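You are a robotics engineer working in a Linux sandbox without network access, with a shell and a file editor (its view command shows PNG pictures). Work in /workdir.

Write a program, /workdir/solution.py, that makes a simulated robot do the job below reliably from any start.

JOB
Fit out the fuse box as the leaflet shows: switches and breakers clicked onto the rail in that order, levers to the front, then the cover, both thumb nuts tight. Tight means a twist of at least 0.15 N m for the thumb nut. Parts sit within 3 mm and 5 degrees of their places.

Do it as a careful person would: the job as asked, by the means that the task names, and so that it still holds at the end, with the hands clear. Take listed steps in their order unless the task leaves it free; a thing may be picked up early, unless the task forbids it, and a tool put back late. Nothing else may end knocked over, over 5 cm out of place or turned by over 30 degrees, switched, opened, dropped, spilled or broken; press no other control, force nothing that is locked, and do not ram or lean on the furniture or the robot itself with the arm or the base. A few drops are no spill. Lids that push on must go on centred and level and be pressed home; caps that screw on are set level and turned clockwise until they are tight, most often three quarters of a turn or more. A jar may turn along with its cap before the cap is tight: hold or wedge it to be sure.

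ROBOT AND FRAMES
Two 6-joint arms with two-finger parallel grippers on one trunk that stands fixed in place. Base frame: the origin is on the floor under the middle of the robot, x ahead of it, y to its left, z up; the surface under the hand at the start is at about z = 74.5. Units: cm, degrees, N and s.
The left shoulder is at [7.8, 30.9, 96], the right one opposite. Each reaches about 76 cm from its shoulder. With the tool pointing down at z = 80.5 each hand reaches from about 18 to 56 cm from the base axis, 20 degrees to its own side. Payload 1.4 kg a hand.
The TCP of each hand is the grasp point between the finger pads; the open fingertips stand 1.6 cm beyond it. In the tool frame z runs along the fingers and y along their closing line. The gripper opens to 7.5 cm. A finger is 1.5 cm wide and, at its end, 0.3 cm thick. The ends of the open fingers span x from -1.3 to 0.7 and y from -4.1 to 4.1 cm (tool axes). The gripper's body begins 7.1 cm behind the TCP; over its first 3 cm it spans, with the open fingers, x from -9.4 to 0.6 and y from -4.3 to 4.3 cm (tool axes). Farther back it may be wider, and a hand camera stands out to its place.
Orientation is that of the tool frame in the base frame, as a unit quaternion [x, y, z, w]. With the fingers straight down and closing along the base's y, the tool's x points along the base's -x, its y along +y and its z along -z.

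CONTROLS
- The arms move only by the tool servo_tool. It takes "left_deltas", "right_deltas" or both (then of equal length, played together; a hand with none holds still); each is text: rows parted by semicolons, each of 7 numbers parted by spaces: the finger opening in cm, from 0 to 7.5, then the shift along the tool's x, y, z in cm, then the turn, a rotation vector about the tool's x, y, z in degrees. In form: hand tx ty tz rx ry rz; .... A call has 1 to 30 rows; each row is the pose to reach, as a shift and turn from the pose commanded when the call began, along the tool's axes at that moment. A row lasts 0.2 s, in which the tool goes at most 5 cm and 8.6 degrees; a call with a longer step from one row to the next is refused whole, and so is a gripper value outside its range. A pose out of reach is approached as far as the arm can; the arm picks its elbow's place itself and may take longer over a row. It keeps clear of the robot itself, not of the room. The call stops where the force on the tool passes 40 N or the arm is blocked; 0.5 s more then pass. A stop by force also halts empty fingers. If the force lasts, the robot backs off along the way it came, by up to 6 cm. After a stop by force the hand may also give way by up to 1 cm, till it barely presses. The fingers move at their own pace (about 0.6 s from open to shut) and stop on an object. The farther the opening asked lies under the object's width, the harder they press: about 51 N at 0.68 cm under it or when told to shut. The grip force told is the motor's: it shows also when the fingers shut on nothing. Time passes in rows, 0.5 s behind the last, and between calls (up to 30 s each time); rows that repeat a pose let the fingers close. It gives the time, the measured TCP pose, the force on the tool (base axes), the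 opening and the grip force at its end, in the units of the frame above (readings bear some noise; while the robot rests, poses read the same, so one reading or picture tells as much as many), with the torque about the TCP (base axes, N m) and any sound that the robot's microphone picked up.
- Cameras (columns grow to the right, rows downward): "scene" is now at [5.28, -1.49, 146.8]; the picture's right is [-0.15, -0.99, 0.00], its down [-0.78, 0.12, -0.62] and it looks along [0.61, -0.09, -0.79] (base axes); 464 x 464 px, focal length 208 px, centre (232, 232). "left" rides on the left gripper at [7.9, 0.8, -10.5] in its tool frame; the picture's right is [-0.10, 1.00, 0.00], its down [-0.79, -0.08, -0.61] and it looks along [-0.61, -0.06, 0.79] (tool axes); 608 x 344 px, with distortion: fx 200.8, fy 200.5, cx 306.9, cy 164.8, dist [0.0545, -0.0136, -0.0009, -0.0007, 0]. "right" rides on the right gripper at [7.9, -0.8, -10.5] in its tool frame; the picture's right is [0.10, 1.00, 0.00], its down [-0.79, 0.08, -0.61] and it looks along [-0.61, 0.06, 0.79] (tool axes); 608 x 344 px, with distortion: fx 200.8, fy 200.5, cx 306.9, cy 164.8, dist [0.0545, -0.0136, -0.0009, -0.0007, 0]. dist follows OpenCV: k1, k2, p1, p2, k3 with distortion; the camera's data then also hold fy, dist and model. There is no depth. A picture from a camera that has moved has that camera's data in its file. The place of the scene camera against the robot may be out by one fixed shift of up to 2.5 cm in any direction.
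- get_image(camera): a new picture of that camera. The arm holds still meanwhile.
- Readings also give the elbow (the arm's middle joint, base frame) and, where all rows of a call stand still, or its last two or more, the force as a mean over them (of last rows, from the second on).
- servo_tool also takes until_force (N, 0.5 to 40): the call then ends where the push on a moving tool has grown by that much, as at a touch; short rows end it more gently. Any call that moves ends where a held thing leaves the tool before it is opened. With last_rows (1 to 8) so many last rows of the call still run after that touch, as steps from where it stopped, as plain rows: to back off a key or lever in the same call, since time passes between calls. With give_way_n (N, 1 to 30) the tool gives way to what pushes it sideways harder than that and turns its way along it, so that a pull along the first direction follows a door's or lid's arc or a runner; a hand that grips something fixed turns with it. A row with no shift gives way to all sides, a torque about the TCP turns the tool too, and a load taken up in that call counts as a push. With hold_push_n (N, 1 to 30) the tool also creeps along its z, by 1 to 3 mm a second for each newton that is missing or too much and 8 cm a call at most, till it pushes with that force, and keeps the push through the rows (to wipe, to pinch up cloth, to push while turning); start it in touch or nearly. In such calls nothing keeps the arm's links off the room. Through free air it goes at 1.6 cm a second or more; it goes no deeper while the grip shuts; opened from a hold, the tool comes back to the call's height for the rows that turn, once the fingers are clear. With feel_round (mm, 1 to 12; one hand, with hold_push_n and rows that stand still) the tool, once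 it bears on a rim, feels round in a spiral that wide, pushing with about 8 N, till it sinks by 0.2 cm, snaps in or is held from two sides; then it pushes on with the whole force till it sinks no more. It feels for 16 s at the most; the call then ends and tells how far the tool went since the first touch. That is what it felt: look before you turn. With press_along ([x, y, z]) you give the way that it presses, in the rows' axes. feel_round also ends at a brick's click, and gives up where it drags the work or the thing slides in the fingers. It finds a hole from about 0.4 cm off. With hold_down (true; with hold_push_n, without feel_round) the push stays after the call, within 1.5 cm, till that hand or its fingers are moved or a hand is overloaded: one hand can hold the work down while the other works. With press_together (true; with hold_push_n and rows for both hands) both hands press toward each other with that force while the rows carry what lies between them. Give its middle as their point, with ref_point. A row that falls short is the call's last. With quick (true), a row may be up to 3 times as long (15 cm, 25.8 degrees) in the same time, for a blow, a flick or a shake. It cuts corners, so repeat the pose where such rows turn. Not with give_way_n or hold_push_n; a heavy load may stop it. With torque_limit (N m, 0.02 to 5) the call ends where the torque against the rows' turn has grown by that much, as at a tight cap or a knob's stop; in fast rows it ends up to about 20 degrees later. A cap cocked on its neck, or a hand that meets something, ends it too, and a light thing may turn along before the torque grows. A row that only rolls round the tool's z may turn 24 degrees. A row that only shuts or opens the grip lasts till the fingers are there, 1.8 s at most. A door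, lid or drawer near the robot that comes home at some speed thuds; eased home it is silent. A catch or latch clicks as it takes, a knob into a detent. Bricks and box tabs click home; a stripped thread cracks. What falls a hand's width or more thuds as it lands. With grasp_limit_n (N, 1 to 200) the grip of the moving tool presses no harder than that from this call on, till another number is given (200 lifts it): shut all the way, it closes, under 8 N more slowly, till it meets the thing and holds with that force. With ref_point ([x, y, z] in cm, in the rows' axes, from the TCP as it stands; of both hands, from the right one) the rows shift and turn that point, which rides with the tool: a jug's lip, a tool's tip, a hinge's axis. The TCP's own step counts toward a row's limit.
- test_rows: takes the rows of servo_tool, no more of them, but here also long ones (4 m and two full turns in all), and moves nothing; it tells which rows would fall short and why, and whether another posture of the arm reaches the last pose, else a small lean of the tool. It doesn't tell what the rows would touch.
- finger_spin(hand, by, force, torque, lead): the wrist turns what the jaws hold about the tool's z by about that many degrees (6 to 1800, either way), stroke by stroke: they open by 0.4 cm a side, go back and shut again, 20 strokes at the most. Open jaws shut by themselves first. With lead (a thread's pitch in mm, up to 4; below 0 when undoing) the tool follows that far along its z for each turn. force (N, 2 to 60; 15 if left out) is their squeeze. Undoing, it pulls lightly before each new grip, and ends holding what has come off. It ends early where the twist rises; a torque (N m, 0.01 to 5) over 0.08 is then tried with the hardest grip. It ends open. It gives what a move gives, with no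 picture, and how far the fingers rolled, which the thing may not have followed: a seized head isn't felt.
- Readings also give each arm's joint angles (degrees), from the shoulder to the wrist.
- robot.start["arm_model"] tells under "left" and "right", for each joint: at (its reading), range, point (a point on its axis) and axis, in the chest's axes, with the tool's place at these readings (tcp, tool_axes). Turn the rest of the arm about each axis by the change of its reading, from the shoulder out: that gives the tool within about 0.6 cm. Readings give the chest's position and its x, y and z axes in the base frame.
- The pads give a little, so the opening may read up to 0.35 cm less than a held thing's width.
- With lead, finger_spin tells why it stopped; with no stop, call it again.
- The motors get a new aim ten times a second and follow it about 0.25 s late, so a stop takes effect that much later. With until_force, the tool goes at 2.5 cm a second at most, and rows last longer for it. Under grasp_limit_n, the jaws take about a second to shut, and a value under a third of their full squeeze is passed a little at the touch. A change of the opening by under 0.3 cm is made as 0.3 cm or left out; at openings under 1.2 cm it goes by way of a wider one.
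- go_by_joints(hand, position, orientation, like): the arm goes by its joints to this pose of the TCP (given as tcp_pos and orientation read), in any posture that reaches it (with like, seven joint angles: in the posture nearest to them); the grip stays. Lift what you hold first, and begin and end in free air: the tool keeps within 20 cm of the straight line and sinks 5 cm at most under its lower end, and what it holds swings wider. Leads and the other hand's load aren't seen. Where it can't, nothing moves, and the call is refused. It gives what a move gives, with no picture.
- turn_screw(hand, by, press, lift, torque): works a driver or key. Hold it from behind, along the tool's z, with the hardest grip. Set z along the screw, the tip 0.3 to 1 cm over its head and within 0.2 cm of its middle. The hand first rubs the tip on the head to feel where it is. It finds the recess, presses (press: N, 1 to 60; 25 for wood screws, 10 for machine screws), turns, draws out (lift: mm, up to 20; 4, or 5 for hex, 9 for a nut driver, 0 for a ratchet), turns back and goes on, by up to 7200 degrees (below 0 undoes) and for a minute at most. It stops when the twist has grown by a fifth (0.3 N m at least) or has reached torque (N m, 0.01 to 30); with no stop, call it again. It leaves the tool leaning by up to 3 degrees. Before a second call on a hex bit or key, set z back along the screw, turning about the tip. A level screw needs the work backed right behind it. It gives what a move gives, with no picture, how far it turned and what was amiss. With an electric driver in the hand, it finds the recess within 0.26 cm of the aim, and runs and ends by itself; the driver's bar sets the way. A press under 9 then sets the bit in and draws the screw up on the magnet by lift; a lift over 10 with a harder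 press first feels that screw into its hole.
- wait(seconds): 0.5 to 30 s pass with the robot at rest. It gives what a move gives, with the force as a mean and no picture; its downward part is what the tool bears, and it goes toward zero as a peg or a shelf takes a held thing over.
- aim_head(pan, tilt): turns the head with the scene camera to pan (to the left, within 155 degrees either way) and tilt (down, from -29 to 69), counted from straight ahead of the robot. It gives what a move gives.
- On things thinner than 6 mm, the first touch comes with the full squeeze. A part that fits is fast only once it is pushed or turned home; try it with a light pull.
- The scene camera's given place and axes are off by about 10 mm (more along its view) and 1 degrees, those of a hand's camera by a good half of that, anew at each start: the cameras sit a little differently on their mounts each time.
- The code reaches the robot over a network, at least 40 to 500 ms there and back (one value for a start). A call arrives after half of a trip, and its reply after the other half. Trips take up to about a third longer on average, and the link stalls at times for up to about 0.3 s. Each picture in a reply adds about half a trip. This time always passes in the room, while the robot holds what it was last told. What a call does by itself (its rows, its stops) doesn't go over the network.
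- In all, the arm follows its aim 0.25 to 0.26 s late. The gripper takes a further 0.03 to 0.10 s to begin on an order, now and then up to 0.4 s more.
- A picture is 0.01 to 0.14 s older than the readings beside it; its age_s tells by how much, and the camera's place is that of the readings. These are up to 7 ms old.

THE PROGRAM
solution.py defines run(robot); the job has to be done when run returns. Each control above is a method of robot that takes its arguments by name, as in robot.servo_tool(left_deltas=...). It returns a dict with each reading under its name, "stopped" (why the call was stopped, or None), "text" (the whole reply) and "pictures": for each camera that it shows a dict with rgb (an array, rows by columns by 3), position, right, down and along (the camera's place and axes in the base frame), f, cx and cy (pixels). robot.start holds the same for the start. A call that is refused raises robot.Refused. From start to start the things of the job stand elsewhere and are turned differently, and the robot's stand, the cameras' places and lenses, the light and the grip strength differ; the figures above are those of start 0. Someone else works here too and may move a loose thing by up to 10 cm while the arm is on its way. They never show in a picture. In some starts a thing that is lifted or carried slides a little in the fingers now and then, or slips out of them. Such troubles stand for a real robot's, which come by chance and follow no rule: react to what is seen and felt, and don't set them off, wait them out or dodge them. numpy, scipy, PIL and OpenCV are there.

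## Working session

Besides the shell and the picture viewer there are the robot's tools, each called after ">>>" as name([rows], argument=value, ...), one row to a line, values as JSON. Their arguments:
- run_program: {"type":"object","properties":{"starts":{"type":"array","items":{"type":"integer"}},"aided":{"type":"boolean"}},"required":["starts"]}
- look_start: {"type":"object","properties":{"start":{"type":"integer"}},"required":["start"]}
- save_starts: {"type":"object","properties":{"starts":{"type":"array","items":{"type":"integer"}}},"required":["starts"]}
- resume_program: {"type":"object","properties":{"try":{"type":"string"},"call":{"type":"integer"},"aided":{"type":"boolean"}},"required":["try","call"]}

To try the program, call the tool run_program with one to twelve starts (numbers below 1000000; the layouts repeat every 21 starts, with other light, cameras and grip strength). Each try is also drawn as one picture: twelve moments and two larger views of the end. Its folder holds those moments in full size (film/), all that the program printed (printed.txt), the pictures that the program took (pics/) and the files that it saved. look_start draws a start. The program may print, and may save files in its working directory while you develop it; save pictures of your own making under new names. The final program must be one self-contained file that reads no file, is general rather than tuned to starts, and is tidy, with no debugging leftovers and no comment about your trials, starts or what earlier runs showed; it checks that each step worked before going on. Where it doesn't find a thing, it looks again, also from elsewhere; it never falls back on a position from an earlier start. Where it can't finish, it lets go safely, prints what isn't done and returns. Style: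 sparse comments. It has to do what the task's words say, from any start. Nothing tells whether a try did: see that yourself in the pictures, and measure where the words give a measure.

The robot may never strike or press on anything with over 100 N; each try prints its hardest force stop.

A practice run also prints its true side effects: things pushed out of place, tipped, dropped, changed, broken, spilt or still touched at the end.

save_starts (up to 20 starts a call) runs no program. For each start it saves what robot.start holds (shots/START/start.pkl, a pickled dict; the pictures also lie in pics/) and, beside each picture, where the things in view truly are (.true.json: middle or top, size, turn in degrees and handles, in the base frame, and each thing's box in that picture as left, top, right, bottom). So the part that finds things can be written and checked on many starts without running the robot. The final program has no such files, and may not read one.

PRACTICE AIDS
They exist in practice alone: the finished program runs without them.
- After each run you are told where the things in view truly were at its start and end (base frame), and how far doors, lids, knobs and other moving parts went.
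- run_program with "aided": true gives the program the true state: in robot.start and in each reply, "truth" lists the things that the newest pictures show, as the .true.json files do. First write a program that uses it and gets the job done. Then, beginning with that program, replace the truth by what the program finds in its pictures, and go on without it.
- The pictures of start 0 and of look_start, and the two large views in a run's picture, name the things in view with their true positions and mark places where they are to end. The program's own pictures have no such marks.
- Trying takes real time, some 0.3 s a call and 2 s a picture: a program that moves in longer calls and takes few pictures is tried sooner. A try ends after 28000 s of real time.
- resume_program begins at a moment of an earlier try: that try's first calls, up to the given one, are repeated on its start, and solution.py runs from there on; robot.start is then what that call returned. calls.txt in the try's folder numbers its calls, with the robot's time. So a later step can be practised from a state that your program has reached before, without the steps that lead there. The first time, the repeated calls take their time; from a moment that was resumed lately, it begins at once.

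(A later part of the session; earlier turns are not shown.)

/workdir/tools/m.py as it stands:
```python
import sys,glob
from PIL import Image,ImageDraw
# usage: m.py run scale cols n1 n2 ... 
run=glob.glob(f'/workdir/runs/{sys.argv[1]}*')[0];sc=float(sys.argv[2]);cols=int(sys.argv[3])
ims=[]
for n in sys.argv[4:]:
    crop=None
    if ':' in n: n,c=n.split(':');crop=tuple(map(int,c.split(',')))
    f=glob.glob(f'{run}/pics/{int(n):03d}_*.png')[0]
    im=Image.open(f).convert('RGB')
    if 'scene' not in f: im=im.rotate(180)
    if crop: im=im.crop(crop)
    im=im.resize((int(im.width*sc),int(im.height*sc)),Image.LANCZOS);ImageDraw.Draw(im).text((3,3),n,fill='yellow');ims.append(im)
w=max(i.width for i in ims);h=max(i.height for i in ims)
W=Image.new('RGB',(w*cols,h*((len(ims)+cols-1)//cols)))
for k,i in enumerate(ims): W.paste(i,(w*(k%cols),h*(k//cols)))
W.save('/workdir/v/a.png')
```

>>> run_program(starts=[2,6,7,11], aided=true)

```text
start 2: the program ran to its end; ended at 32 s after 27 calls; force stops 0; side effects: none; picture: runs/006_start2/film.png
truly, at the start (base frame, cm): fuse box cover middle [53.5, -46.5, 77.5], turned -90.0 degrees; red main switch middle [59.0, 26.5, 79.3], turned -94.0 degrees; orange safety switch middle [60.0, 41.4, 79.3], turned -94.0 degrees; purple breaker middle [47.8, 31.7, 79.3], turned -94.0 degrees; yellow breaker middle [48.5, 43.2, 79.3], turned -94.0 degrees; blue breaker middle [59.5, 33.9, 79.3], turned -94.0 degrees; black breaker middle [47.4, 26.2, 79.3], turned -94.0 degrees; green breaker middle [48.1, 37.5, 79.3], turned -94.0 degrees; thumb nut middle [43.0, -41.5, 76.8], turned -90.0 degrees; thumb nut middle [43.6, -48.2, 76.6], turned 0.0 degrees; fuse box middle [54.0, -12.5, 78.8],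 turned -90.0 degrees; breaker board middle [53.7, 34.3, 75.3], turned -94.0 degrees; cover board middle [51.5, -46.5, 75.5], turned -90.0 degrees
truly, at the end (base frame, cm): fuse box cover middle [53.5, -46.5, 77.5], turned -90.0 degrees; red main switch middle [59.0, 26.5, 79.3], turned -94.0 degrees; orange safety switch middle [60.0, 41.4, 79.3], turned -94.0 degrees; purple breaker middle [47.8, 31.7, 79.3], turned -94.0 degrees; yellow breaker middle [48.5, 43.2, 79.3], turned -94.0 degrees; blue breaker middle [59.5, 33.9, 79.3], turned -94.0 degrees; green breaker middle [48.1, 37.5, 79.3], turned -94.0 degrees; fuse box middle [54.0, -12.5, 78.8], turned -90.0 degrees; cover board middle [51.5, -46.5, 75.5], turned -90.0 degrees; fuse box leaflet middle [76.8, -8.8, 87.8], turned -97.0 degrees; breaker board middle [53.7, 34.3, 75.3], turned -94.0 degrees
1  r t=1.4 cmd [ 29. -22.  92.] err [-0.05  0.12  0.06] [ 0.1  -0.13 -0.12] F [1.3, 0.4, 0.6] T [-0.01, 0.04, -0.01] g 7.49 0.1 None  []
2  l t=4.7 cmd [31.  11.5 92. ] err [ 0.06 -0.09  0.02] [ 0.23 -0.36 -0.02] F [-1.8, 1.5, -1.2] T [-0.02, -0.01, 0.0] g 7.49 0.0 None  []
3  l t=6.1 cmd [31.  11.5 92. ] err [ 0.08 -0.07  0.03] [ 0.23 -0.36 -0.02] F [-0.2, 0.5, -0.9] T [-0.01, -0.01, -0.01] g 7.49 0.2 None  []
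4 pic f7.5
5  r t=7.8 cmd [ 29. -22.  92.] err [-0.08  0.06  0.04] [ 0.08 -0.13 -0.35] F [-0.3, 0.2, 1.4] T [0.0, -0.02, 0.01] g 7.49 0.0 None  []
6 pic f7.5
7  l t=9.7 cmd [31.  11.5 92. ] err [ 0.07 -0.08 -0.03] [ 0.23 -0.36 -0.02] F [0.0, 0.5, -0.4] T [-0.01, -0.03, 0.02] g 5.0 0.0 None  []
8 pic f5
9  r t=11.6 cmd [ 29. -22.  92.] err [-0.09  0.07  0.04] [-0.02 -0.13 -0.23] F [0.5, 0.2, 0.4] T [0.01, -0.01, 0.01] g 5.0 0.0 None  []
10 pic f5
11  l t=13.5 cmd [31.  11.5 92. ] err [ 0.06 -0.13 -0.02] [ 0.22 -0.36 -0.13] F [0.2, -0.3, 0.1] T [-0.02, -0.01, 0.0] g 2.48 0.1 None  []
12 pic f2.5
13  r t=15.4 cmd [ 29. -22.  92.] err [-0.1   0.08  0.03] [-0.02 -0.13 -0.23] F [-0.5, -0.1, 0.2] T [0.0, 0.01, 0.0] g 2.48 0.0 None  []
14 pic f2.5
15  l t=17.3 cmd [31.  11.5 92. ] err [ 0.07 -0.09  0.  ] [ 0.34 -0.13 -0.03] F [-1.0, 0.3, 0.2] T [0.05, 0.01, 0.02] g 0.59 0.0 None  []
16 pic f0.5
17  r t=19.2 cmd [ 29. -22.  92.] err [-0.1   0.08  0.03] [-0.02 -0.02 -0.23] F [0.4, -0.3, -0.3] T [0.0, 0.06, 0.01] g 0.59 0.1 None  []
18 pic f0.5
19  l t=20.5 cmd [30. 14. 94.] err [ 0.06 -0.21 -0.15] [0.   0.34 0.  ] F [0.8, -0.2, 1.0] T [0.02, 0.03, -0.04] g 7.49 0.1 None  []
20  r t=21.8 cmd [ 32. -14.  94.] err [-0.04 -0.01  0.04] [0.23 0.34 0.23] F [-1.2, -1.2, -0.3] T [0.02, 0.01, 0.03] g 7.49 0.1 None  []
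21  r t=23.4 cmd [ 32. -14.  79.] err [0.15 0.19 0.24] [0.46 0.11 0.11] F [-0.1, -1.4, 0.6] T [0.01, 0.03, -0.02] g 7.49 0.1 None  []
22 grip l t=27.1 cmd [32.2  -3.13 90.45] err [-0.05  0.08 -0.08] [0.2  0.01 0.54] F [0.0, 0.9, -0.1] T [-0.02, 0.01, -0.01] g 7.49 0.1 None  []
23 pic grip
24  r t=29.2 cmd [ 32. -14.  79.] err [0.01 0.06 0.06] [ 0.11 -0.   -0.  ] F [1.0, -0.3, 0.0] T [-0.01, -0.02, 0.04] g 0.0 41.7 None  []
25 pic grip
26  r t=31.3 cmd [ 29. -11.  79.] err [ 1.81 -1.75  0.07] [  0.17  -0.17 -51.83] F [-1.0, -0.9, 0.4] T [-0.02, -0.02, -0.03] g 2.42 0.1 None  []
27 pic grip

start 6: the program ran to its end; ended at 32 s after 27 calls; force stops 0; side effects: none; picture: runs/006_start6/film.png
truly, at the start (base frame, cm): fuse box cover middle [53.5, -45.5, 77.5], turned -90.0 degrees; red main switch middle [59.6, 26.8, 79.3], turned -90.0 degrees; orange safety switch middle [59.5, 41.8, 79.3], turned -90.0 degrees; purple breaker middle [47.9, 31.3, 79.3], turned -90.0 degrees; yellow breaker middle [47.9, 42.8, 79.3], turned -90.0 degrees; blue breaker middle [59.5, 34.3, 79.3], turned -90.0 degrees; black breaker middle [48.0, 25.8, 79.3], turned -90.0 degrees; green breaker middle [47.9, 37.1, 79.3], turned -90.0 degrees; thumb nut middle [43.0, -40.5, 76.8], turned -90.0 degrees; thumb nut middle [43.0, -50.5, 76.8], turned -90.0 degrees; fuse box middle [54.0, -12.5, 78.8], turned -90.0 degrees; breaker board middle [53.7, 34.3, 75.3], turned -90.0 degrees
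truly, at the end (base frame, cm): fuse box cover middle [53.5, -45.5, 77.5], turned -90.0 degrees; red main switch middle [59.6, 26.8, 79.3], turned -90.0 degrees; orange safety switch middle [59.5, 41.8, 79.3], turned -90.0 degrees; purple breaker middle [47.9, 31.3, 79.3], turned -90.0 degrees; yellow breaker middle [47.9, 42.8, 79.3], turned -90.0 degrees; blue breaker middle [59.5, 34.3, 79.3], turned -90.0 degrees; black breaker middle [48.0, 25.8, 79.3], turned -90.0 degrees; green breaker middle [47.9, 37.1, 79.3], turned -90.0 degrees; thumb nut middle [43.0, -40.5, 76.8], turned -90.0 degrees; fuse box middle [54.0, -12.5, 78.8], turned -90.0 degrees; cover board middle [51.5, -45.5, 75.5], turned -90.0 degrees
1  r t=1.6 cmd [ 29. -22.  92.] err [-0.02  0.16  0.04] [-0.11  0.21  0.01] F [-1.6, 0.1, 0.7] T [0.0, -0.02, 0.01] g 7.49 0.0 None  []
2  l t=4.7 cmd [31.  12.5 92. ] err [ 0.01 -0.02 -0.02] [ 0.08 -0.48 -0.35] F [-0.5, 0.4, -0.9] T [0.03, 0.02, -0.02] g 7.49 0.0 None  []
3  l t=6.2 cmd [31.  12.5 92. ] err [ 0.02 -0.02 -0.01] [ 0.08 -0.6  -0.35] F [0.2, 1.4, 0.1] T [0.0, 0.02, -0.01] g 7.49 0.1 None  []
4 pic f7.5
5  r t=7.8 cmd [ 29. -22.  92.] err [0.01 0.09 0.02] [-0.24  0.21 -0.09] F [1.1, 0.2, 0.3] T [0.05, -0.02, 0.0] g 7.49 0.1 None  []
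6 pic f7.5
7  l t=9.8 cmd [31.  12.5 92. ] err [-0.04 -0.03  0.02] [ 0.12 -0.36  0.1 ] F [0.1, 0.6, 0.5] T [0.0, -0.03, -0.01] g 4.99 0.1 None  []
8 pic f5
9  r t=11.7 cmd [ 29. -22.  92.] err [0.01 0.09 0.02] [-0.24  0.21 -0.09] F [1.1, -0.3, -0.2] T [0.01, 0.0, -0.04] g 4.99 0.1 None  []
10 pic f5
11  l t=13.6 cmd [31.  12.5 92. ] err [ 0.01 -0.05  0.05] [ 0.24 -0.24  0.09] F [-0.3, 1.1, 0.5] T [-0.01, 0.01, -0.01] g 2.5 0.1 None  []
12 pic f2.5
13  r t=15.5 cmd [ 29. -22.  92.] err [0.01 0.09 0.02] [-0.24  0.21 -0.09] F [0.7, 0.9, -1.1] T [-0.01, 0.03, -0.03] g 2.5 0.1 None  []
14 pic f2.5
15  l t=17.5 cmd [31.  12.5 92. ] err [ 0.01 -0.09 -0.03] [ 0.01 -0.13  0.11] F [1.4, -0.9, -0.3] T [0.01, 0.0, -0.03] g 0.6 0.0 None  []
16 pic f0.5
17  r t=19.4 cmd [ 29. -22.  92.] err [0.01 0.09 0.02] [-0.24  0.21 -0.09] F [-0.7, -0.6, 0.9] T [0.01, 0.01, 0.05] g 0.6 0.1 None  []
18 pic f0.5
19  l t=20.9 cmd [30. 14. 94.] err [ 0.08  0.01 -0.13] [-0.23  0.23  0.11] F [1.4, -1.2, -0.4] T [-0.01, 0.02, 0.0] g 7.49 0.1 None  []
20  r t=22.1 cmd [ 32. -14.  94.] err [-0.15  0.04 -0.06] [ 0.23 -0.11  0.11] F [0.1, -0.6, -0.2] T [-0.01, 0.03, 0.02] g 7.49 0.1 None  []
21  r t=23.8 cmd [ 32. -14.  79.] err [-0.05  0.08  0.16] [ 0.34 -0.34 -0.  ] F [0.1, -1.1, 0.8] T [0.0, 0.05, 0.01] g 7.49 0.1 None  []
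22 grip l t=27.5 cmd [32.2  -3.13 90.45] err [0.03 0.19 0.17] [-0.02 -0.22  0.11] F [-0.3, 0.1, 0.4] T [0.05, -0.03, 0.01] g 7.49 0.1 None  []
23 pic grip
24  r t=29.8 cmd [ 32. -14.  79.] err [-0.14 -0.01  0.01] [0.11 0.11 0.11] F [-0.2, 0.5, -0.4] T [-0.02, -0.01, -0.01] g 0.0 42.8 None  []
25 pic grip
26  r t=32.1 cmd [ 29. -11.  79.] err [ 1.62 -1.71 -0.07] [ -0.17   0.   -50.38] F [0.6, -0.2, 0.0] T [0.02, 0.01, 0.01] g 2.4 0.0 None  []
27 pic grip

start 7: the program ran to its end; ended at 33 s after 27 calls; force stops 0; side effects: none; picture: runs/006_start7/film.png
truly, at the start (base frame, cm): fuse box cover middle [53.5, -40.5, 77.5], turned -90.0 degrees; red main switch middle [59.7, 31.3, 79.3], turned -91.0 degrees; orange safety switch middle [60.0, 46.3, 79.3], turned -91.0 degrees; purple breaker middle [48.2, 36.1, 79.3], turned -91.0 degrees; yellow breaker middle [48.5, 47.6, 79.3], turned -91.0 degrees; blue breaker middle [59.9, 38.8, 79.3], turned -91.0 degrees; black breaker middle [48.1, 30.6, 79.3], turned -91.0 degrees; green breaker middle [48.3, 41.9, 79.3], turned -91.0 degrees; thumb nut middle [43.0, -35.5, 76.8], turned -90.0 degrees; thumb nut middle [43.0, -45.5, 76.8], turned -90.0 degrees; fuse box middle [54.0, -7.5, 78.8], turned -90.0 degrees; breaker board middle [54.1, 38.9, 75.3], turned -91.0 degrees; cover board middle [51.5, -40.5, 75.5], turned -90.0 degrees
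truly, at the end (base frame, cm): fuse box cover middle [53.5, -40.5, 77.5], turned -90.0 degrees; red main switch middle [59.7, 31.3, 79.3], turned -91.0 degrees; orange safety switch middle [60.0, 46.3, 79.3], turned -91.0 degrees; purple breaker middle [48.2, 36.1, 79.3], turned -91.0 degrees; yellow breaker middle [48.5, 47.6, 79.3], turned -91.0 degrees; blue breaker middle [59.9, 38.8, 79.3], turned -91.0 degrees; green breaker middle [48.3, 41.9, 79.3], turned -91.0 degrees; fuse box middle [54.0, -7.5, 78.8], turned -90.0 degrees; cover board middle [51.5, -40.5, 75.5], turned -90.0 degrees
1  r t=1.4 cmd [ 29. -22.  92.] err [ 0.06 -0.16  0.25] [-0.33 -0.02  0.14] F [1.0, 0.5, 0.5] T [-0.02, -0.03, -0.03] g 7.5 0.0 None  []
2  l t=4.3 cmd [31.  17.5 92. ] err [-0.13  0.18  0.19] [ 0.33 -0.24 -0.14] F [-1.6, 1.6, 0.4] T [0.0, 0.02, 0.01] g 7.5 0.0 None  []
3  l t=5.8 cmd [31.  17.5 92. ] err [-0.11  0.19  0.19] [ 0.22 -0.24 -0.13] F [-0.9, 0.6, 0.1] T [0.0, 0.02, 0.0] g 7.5 0.1 None  []
4 pic f7.5
5  r t=7.7 cmd [ 29. -22.  92.] err [ 0.03 -0.15  0.25] [-0.33  0.1   0.14] F [1.0, 0.3, 0.3] T [0.01, 0.02, 0.01] g 7.5 0.1 None  []
6 pic f7.5
7  l t=9.7 cmd [31.  17.5 92. ] err [-0.19  0.19  0.17] [ 0.33 -0.02 -0.14] F [-1.4, 0.4, 0.0] T [0.02, -0.03, 0.0] g 5.01 0.0 None  []
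8 pic f5
9  r t=11.6 cmd [ 29. -22.  92.] err [-0.07 -0.13  0.23] [-0.1   0.33  0.12] F [1.0, 0.3, 0.2] T [0.0, 0.04, -0.01] g 5.01 0.0 None  []
10 pic f5
11  l t=13.6 cmd [31.  17.5 92. ] err [-0.14  0.14  0.17] [-0.12 -0.13 -0.1 ] F [0.2, -0.7, -0.6] T [0.03, 0.01, -0.04] g 2.49 0.1 None  []
12 pic f2.5
13  r t=15.6 cmd [ 29. -22.  92.] err [-0.08 -0.14  0.19] [-0.22  0.1   0.13] F [1.0, -0.2, -0.5] T [-0.02, -0.03, -0.01] g 2.49 0.0 None  []
14 pic f2.5
15  l t=17.6 cmd [31.  17.5 92. ] err [-0.14  0.15  0.16] [-0.01 -0.13 -0.11] F [-0.8, 0.7, -0.1] T [0.0, 0.02, 0.01] g 0.59 0.0 None  []
16 pic f0.5
17  r t=19.6 cmd [ 29. -22.  92.] err [-0.15 -0.16  0.21] [-0.33  0.33  0.14] F [0.2, -0.1, 0.4] T [0.03, -0.01, 0.04] g 0.59 0.0 None  []
18 pic f0.5
19  l t=21.0 cmd [30. 14. 94.] err [ 0.15  0.07 -0.01] [-0.23  0.34 -0.23] F [0.4, 0.9, -0.9] T [-0.03, 0.01, 0.0] g 7.45 0.1 None  []
20  r t=22.8 cmd [ 32. -14.  94.] err [0.04 0.05 0.36] [0.23 0.   0.23] F [-0.9, -0.4, -0.7] T [-0.01, -0.01, 0.01] g 7.5 0.1 None  []
21  r t=24.5 cmd [ 32. -14.  79.] err [-0.12  0.25  0.4 ] [ 0.34 -0.23  0.  ] F [1.2, 1.1, -0.1] T [0.01, 0.02, -0.03] g 7.5 0.0 None  []
22 grip l t=28.2 cmd [32.2  -3.13 90.45] err [-0.11  0.14  0.09] [0.28 0.29 0.21] F [-0.2, -0.2, -0.5] T [-0.01, -0.02, 0.01] g 7.45 0.1 None  []
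23 pic grip
24  r t=30.6 cmd [ 32. -14.  79.] err [-0.24  0.19  0.24] [ 0.23 -0.23  0.  ] F [0.1, 0.1, -0.8] T [0.02, 0.01, -0.01] g 0.0 40.2 None  []
25 pic grip
26  r t=33.0 cmd [ 29. -11.  79.] err [ 1.69 -1.69  0.06] [  0.17  -0.   -50.27] F [0.4, -0.6, 0.0] T [0.0, -0.01, 0.01] g 2.41 0.0 None  []
27 pic grip

start 11: the program ran to its end; ended at 34 s after 27 calls; force stops 0; side effects: none; picture: runs/006_start11/film.png
truly, at the start (base frame, cm): fuse box cover middle [55.2, -46.4, 77.5], turned -94.0 degrees; red main switch middle [58.0, 27.7, 79.3], turned -84.0 degrees; orange safety switch middle [56.4, 42.6, 79.3], turned -84.0 degrees; purple breaker middle [46.0, 31.0, 79.3], turned -84.0 degrees; yellow breaker middle [44.8, 42.4, 79.3], turned -84.0 degrees; blue breaker middle [57.2, 35.2, 79.3], turned -84.0 degrees; black breaker middle [46.6, 25.5, 79.3], turned -84.0 degrees; green breaker middle [45.4, 36.7, 79.3], turned -84.0 degrees; thumb nut middle [45.0, -40.7, 76.8], turned -94.0 degrees; thumb nut middle [43.6, -47.6, 76.6], turned -70.0 degrees; cover board middle [53.2, -46.2, 75.5], turned -94.0 degrees; breaker board middle [51.4, 34.6, 75.3], turned -84.0 degrees
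truly, at the end (base frame, cm): fuse box cover middle [55.2, -46.4, 77.5], turned -94.0 degrees; red main switch middle [58.0, 27.7, 79.3], turned -84.0 degrees; orange safety switch middle [56.4, 42.6, 79.3], turned -84.0 degrees; purple breaker middle [46.0, 31.0, 79.3], turned -84.0 degrees; yellow breaker middle [44.8, 42.4, 79.3], turned -84.0 degrees; blue breaker middle [57.2, 35.2, 79.3], turned -84.0 degrees; black breaker middle [46.6, 25.5, 79.3], turned -84.0 degrees; green breaker middle [45.4, 36.7, 79.3], turned -84.0 degrees; fuse box middle [54.0, -12.5, 78.8], turned -90.0 degrees; cover board middle [53.2, -46.2, 75.5], turned -94.0 degrees
1  r t=2.4 cmd [ 29. -22.  92.] err [-0.14 -0.08 -0.01] [-0.23 -0.24  0.02] F [-0.6, -0.5, 0.6] T [0.04, -0.01, -0.01] g 7.49 0.1 None  []
2  l t=5.7 cmd [31.  11.6 92. ] err [-0.15  0.25 -0.06] [-0.03 -0.02 -0.34] F [0.2, 1.3, -0.3] T [-0.02, 0.01, -0.02] g 7.49 0.1 None  []
3  l t=7.2 cmd [31.  11.6 92. ] err [-0.13  0.21 -0.08] [-0.03 -0.13 -0.34] F [-1.1, 1.2, 0.1] T [0.02, -0.01, 0.02] g 7.49 0.1 None  []
4 pic f7.5
5  r t=9.0 cmd [ 29. -22.  92.] err [-0.13 -0.09  0.  ] [-0.23 -0.24  0.02] F [-0.6, -0.8, 0.2] T [0.01, -0.03, -0.01] g 7.49 0.1 None  []
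6 pic f7.5
7  l t=10.9 cmd [31.  11.6 92. ] err [-0.02  0.12 -0.03] [-0.03 -0.24 -0.34] F [0.0, 0.0, 0.7] T [0.01, 0.0, 0.01] g 5.0 0.0 None  []
8 pic f5
9  r t=12.9 cmd [ 29. -22.  92.] err [-0.14 -0.09  0.01] [-0.34  0.1   0.03] F [0.3, -1.1, -0.2] T [-0.02, 0.01, -0.04] g 5.0 0.1 None  []
10 pic f5
11  l t=14.8 cmd [31.  11.6 92. ] err [ 0.01  0.09 -0.07] [ 0.   -0.24  0.  ] F [0.3, -0.3, -0.3] T [0.0, 0.01, -0.02] g 2.48 0.1 None  []
12 pic f2.5
13  r t=16.8 cmd [ 29. -22.  92.] err [-0.14 -0.07  0.01] [-0.34 -0.02  0.03] F [-0.1, -0.3, 0.7] T [-0.01, 0.04, 0.0] g 2.48 0.0 None  []
14 pic f2.5
15  l t=18.7 cmd [31.  11.6 92. ] err [ 0.    0.07 -0.06] [ 0.   -0.13  0.  ] F [0.5, -1.1, -0.4] T [0.01, 0.01, -0.01] g 0.61 0.0 None  []
16 pic f0.5
17  r t=20.7 cmd [ 29. -22.  92.] err [-0.14 -0.06  0.01] [-0.34 -0.02  0.03] F [-0.7, 0.7, -0.1] T [0.01, 0.03, 0.0] g 0.61 0.0 None  []
18 pic f0.5
19  l t=22.1 cmd [30. 14. 94.] err [ 0.13 -0.14 -0.13] [-0.34  0.   -0.23] F [0.8, -0.7, -0.2] T [0.0, -0.01, 0.01] g 7.49 0.1 None  []
20  r t=23.3 cmd [ 32. -14.  94.] err [-0.09 -0.11 -0.08] [0.34 0.11 0.11] F [-1.3, 0.0, -0.7] T [0.03, -0.02, -0.02] g 7.49 0.1 None  []
21  r t=25.0 cmd [ 32. -14.  79.] err [ 0.15 -0.02  0.04] [ 0.34 -0.23 -0.  ] F [0.2, 0.4, 0.6] T [-0.02, 0.02, -0.02] g 7.49 0.0 None  []
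22 grip l t=28.8 cmd [32.2  -3.13 90.45] err [-0.09  0.25 -0.15] [0.38 0.33 0.47] F [-1.7, 1.9, 0.3] T [0.03, 0.05, 0.03] g 7.49 0.1 None  []
23 pic grip
24  r t=31.0 cmd [ 32. -14.  79.] err [ 0.04 -0.08 -0.05] [0.11 0.11 0.11] F [0.4, -0.2, 0.7] T [-0.01, -0.02, -0.01] g 0.0 45.3 None  []
25 pic grip
26  r t=33.3 cmd [ 29. -11.  79.] err [ 1.73 -1.84 -0.07] [ -0.17  -0.   -50.01] F [-1.2, 0.3, -0.2] T [0.02, 0.0, -0.03] g 2.41 0.1 None  []
27 pic grip
```

```bash
cd /workdir; python3 - <<'E'
import pickle
d=pickle.load(open('runs/006_start2/log.pkl','rb'))
print([l for l in d['log'][25]['r']['text'].split('\n') if not l.startswith(('left_','chest','head','clock'))])
E
ls runs/006_start2/pics/*.png | xargs -n1 basename | tr '\n' ' '; python3 tools/m.py 006_start11 3 2 7:130,0,480,230 21:130,0,480,230 27:130,100,480,344 30:130,100,480,344
```

```text
['right_tcp_pos: [30.81, -12.75, 79.07]', 'right_orientation: [-0.327, 0.945, 0.0, 0.002]', 'right_force: [-1.0, -0.9, 0.4]', 'right_wrist_torque: [-0.02, -0.02, -0.03]', 'right_grip_width: 2.42', 'right_grasp_force: 0.1', 'right_joint angles: [35.2, 29.3, 0.0, 113.4, 37.1, 90.0, -2.9]', 'right_elbow: [18.2, -21.41, 118.99]', 'right hand out of reach, approached as far as the arm can: row 6 (row 6: the arm would meet the other arm; short by 0.1 cm and 3.0 degrees)', "right joints allow a turn about the tool's z of: [120.0, 0.0]"]
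000_left.png 000_right.png 000_scene.png 005_left.png 007_right.png 009_left.png 012_right.png 014_left.png 016_right.png 019_left.png 021_right.png 027_left.png 030_left.png 032_left.png Traceback (most recent call last):
  File "/workdir/tools/m.py", line 9, in <module>
    f=glob.glob(f'{run}/pics/{int(n):03d}_*.png')[0]
      ~~~~~~~~~~~~~~~~~~~~~~~~~~~~~~~~~~~~~~~~~~~^^^
IndexError: list index out of range
```

View /workdir/v/a.png

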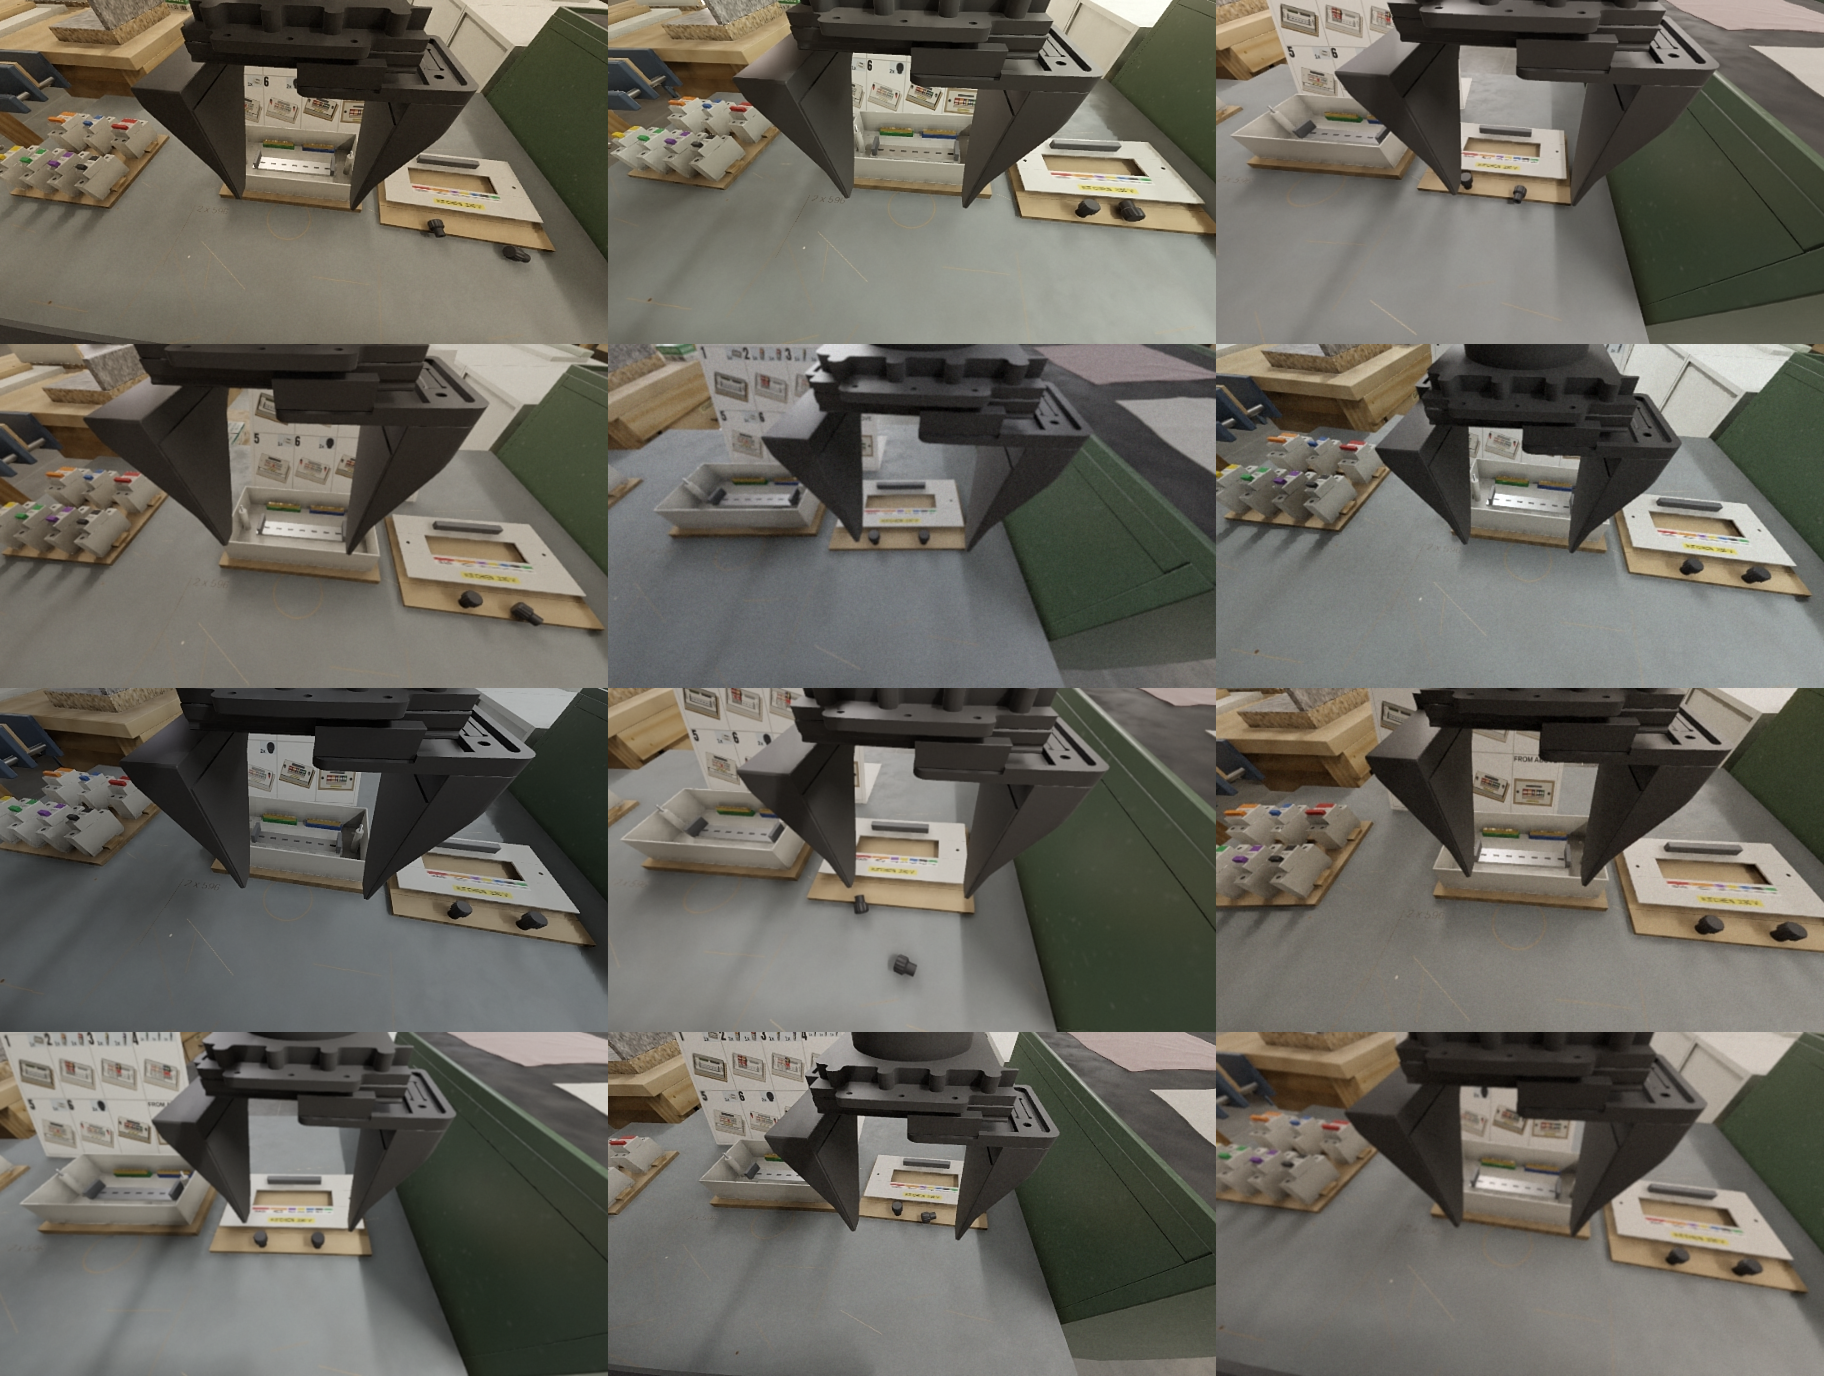

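```bash
cd /workdir; cat > tools/u.py <<'E'
import pickle,glob,numpy as np,cv2
from PIL import Image,ImageDraw
np.set_printoptions(precision=2,suppress=True,linewidth=200)
def load(run): return pickle.load(open(glob.glob(f'/workdir/runs/{run}*/log.pkl')[0],'rb'))
def pics(d):
    out=[];last=d['start']
    for i,e in enumerate(d['log']):
        if 'clock' in e['r']: last=e['r']
        for cam,p in e['r'].get('pictures',{}).items(): out.append(dict(i=i+1,tag=e['tag'],cam=cam,p=p,rd=last,truth=e['r'].get('truth')))
    return out
def sheet(ims,cols,fn='/workdir/v/a.png'):
    ims=[Image.fromarray(i) if isinstance(i,np.ndarray) else i for i in ims]
    w=max(i.width for i in ims);h=max(i.height for i in ims)
    W=Image.new('RGB',(w*cols,h*((len(ims)+cols-1)//cols)))
    for k,i in enumerate(ims): W.paste(i,(w*(k%cols),h*(k//cols)))
    W.save(fn)
def zoom(rgb,box,sc,gamma=1,ticks=20):
    x0,y0,x1,y1=box
    a=(255*(rgb[y0:y1,x0:x1]/255.)**gamma).astype(np.uint8)
    im=Image.fromarray(a).resize((int((x1-x0)*sc),int((y1-y0)*sc)),Image.BICUBIC);D=ImageDraw.Draw(im)
    if ticks:
        for x in range(-(-x0//ticks)*ticks,x1,ticks):
            D.text(((x-x0+.5)*sc+2,0),str(x),fill='yellow')
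            for y in range(-(-y0//ticks)*ticks,y1,ticks):
                u,v=(x-x0+.5)*sc,(y-y0+.5)*sc;D.ellipse((u-1,v-1,u+1,v+1),fill='red')
        for y in range(-(-y0//ticks)*ticks,y1,ticks): D.text((0,(y-y0+.5)*sc),str(y),fill='yellow')
    return im
E
python3 - <<'E'
import sys;sys.path.insert(0,'tools')
from u import *
P=pics(load('006_start11'))
sheet([zoom(P[1]['p']['rgb'],(150,120,460,300),3,.6),zoom(P[7]['p']['rgb'],(150,120,460,300),3,.6),zoom(P[9]['p']['rgb'],(150,10,460,190),3,.6,0).rotate(180),zoom(P[10]['p']['rgb'],(150,10,460,190),3,.6,0).rotate(180)],2)
E
```

```text
(no output)
```

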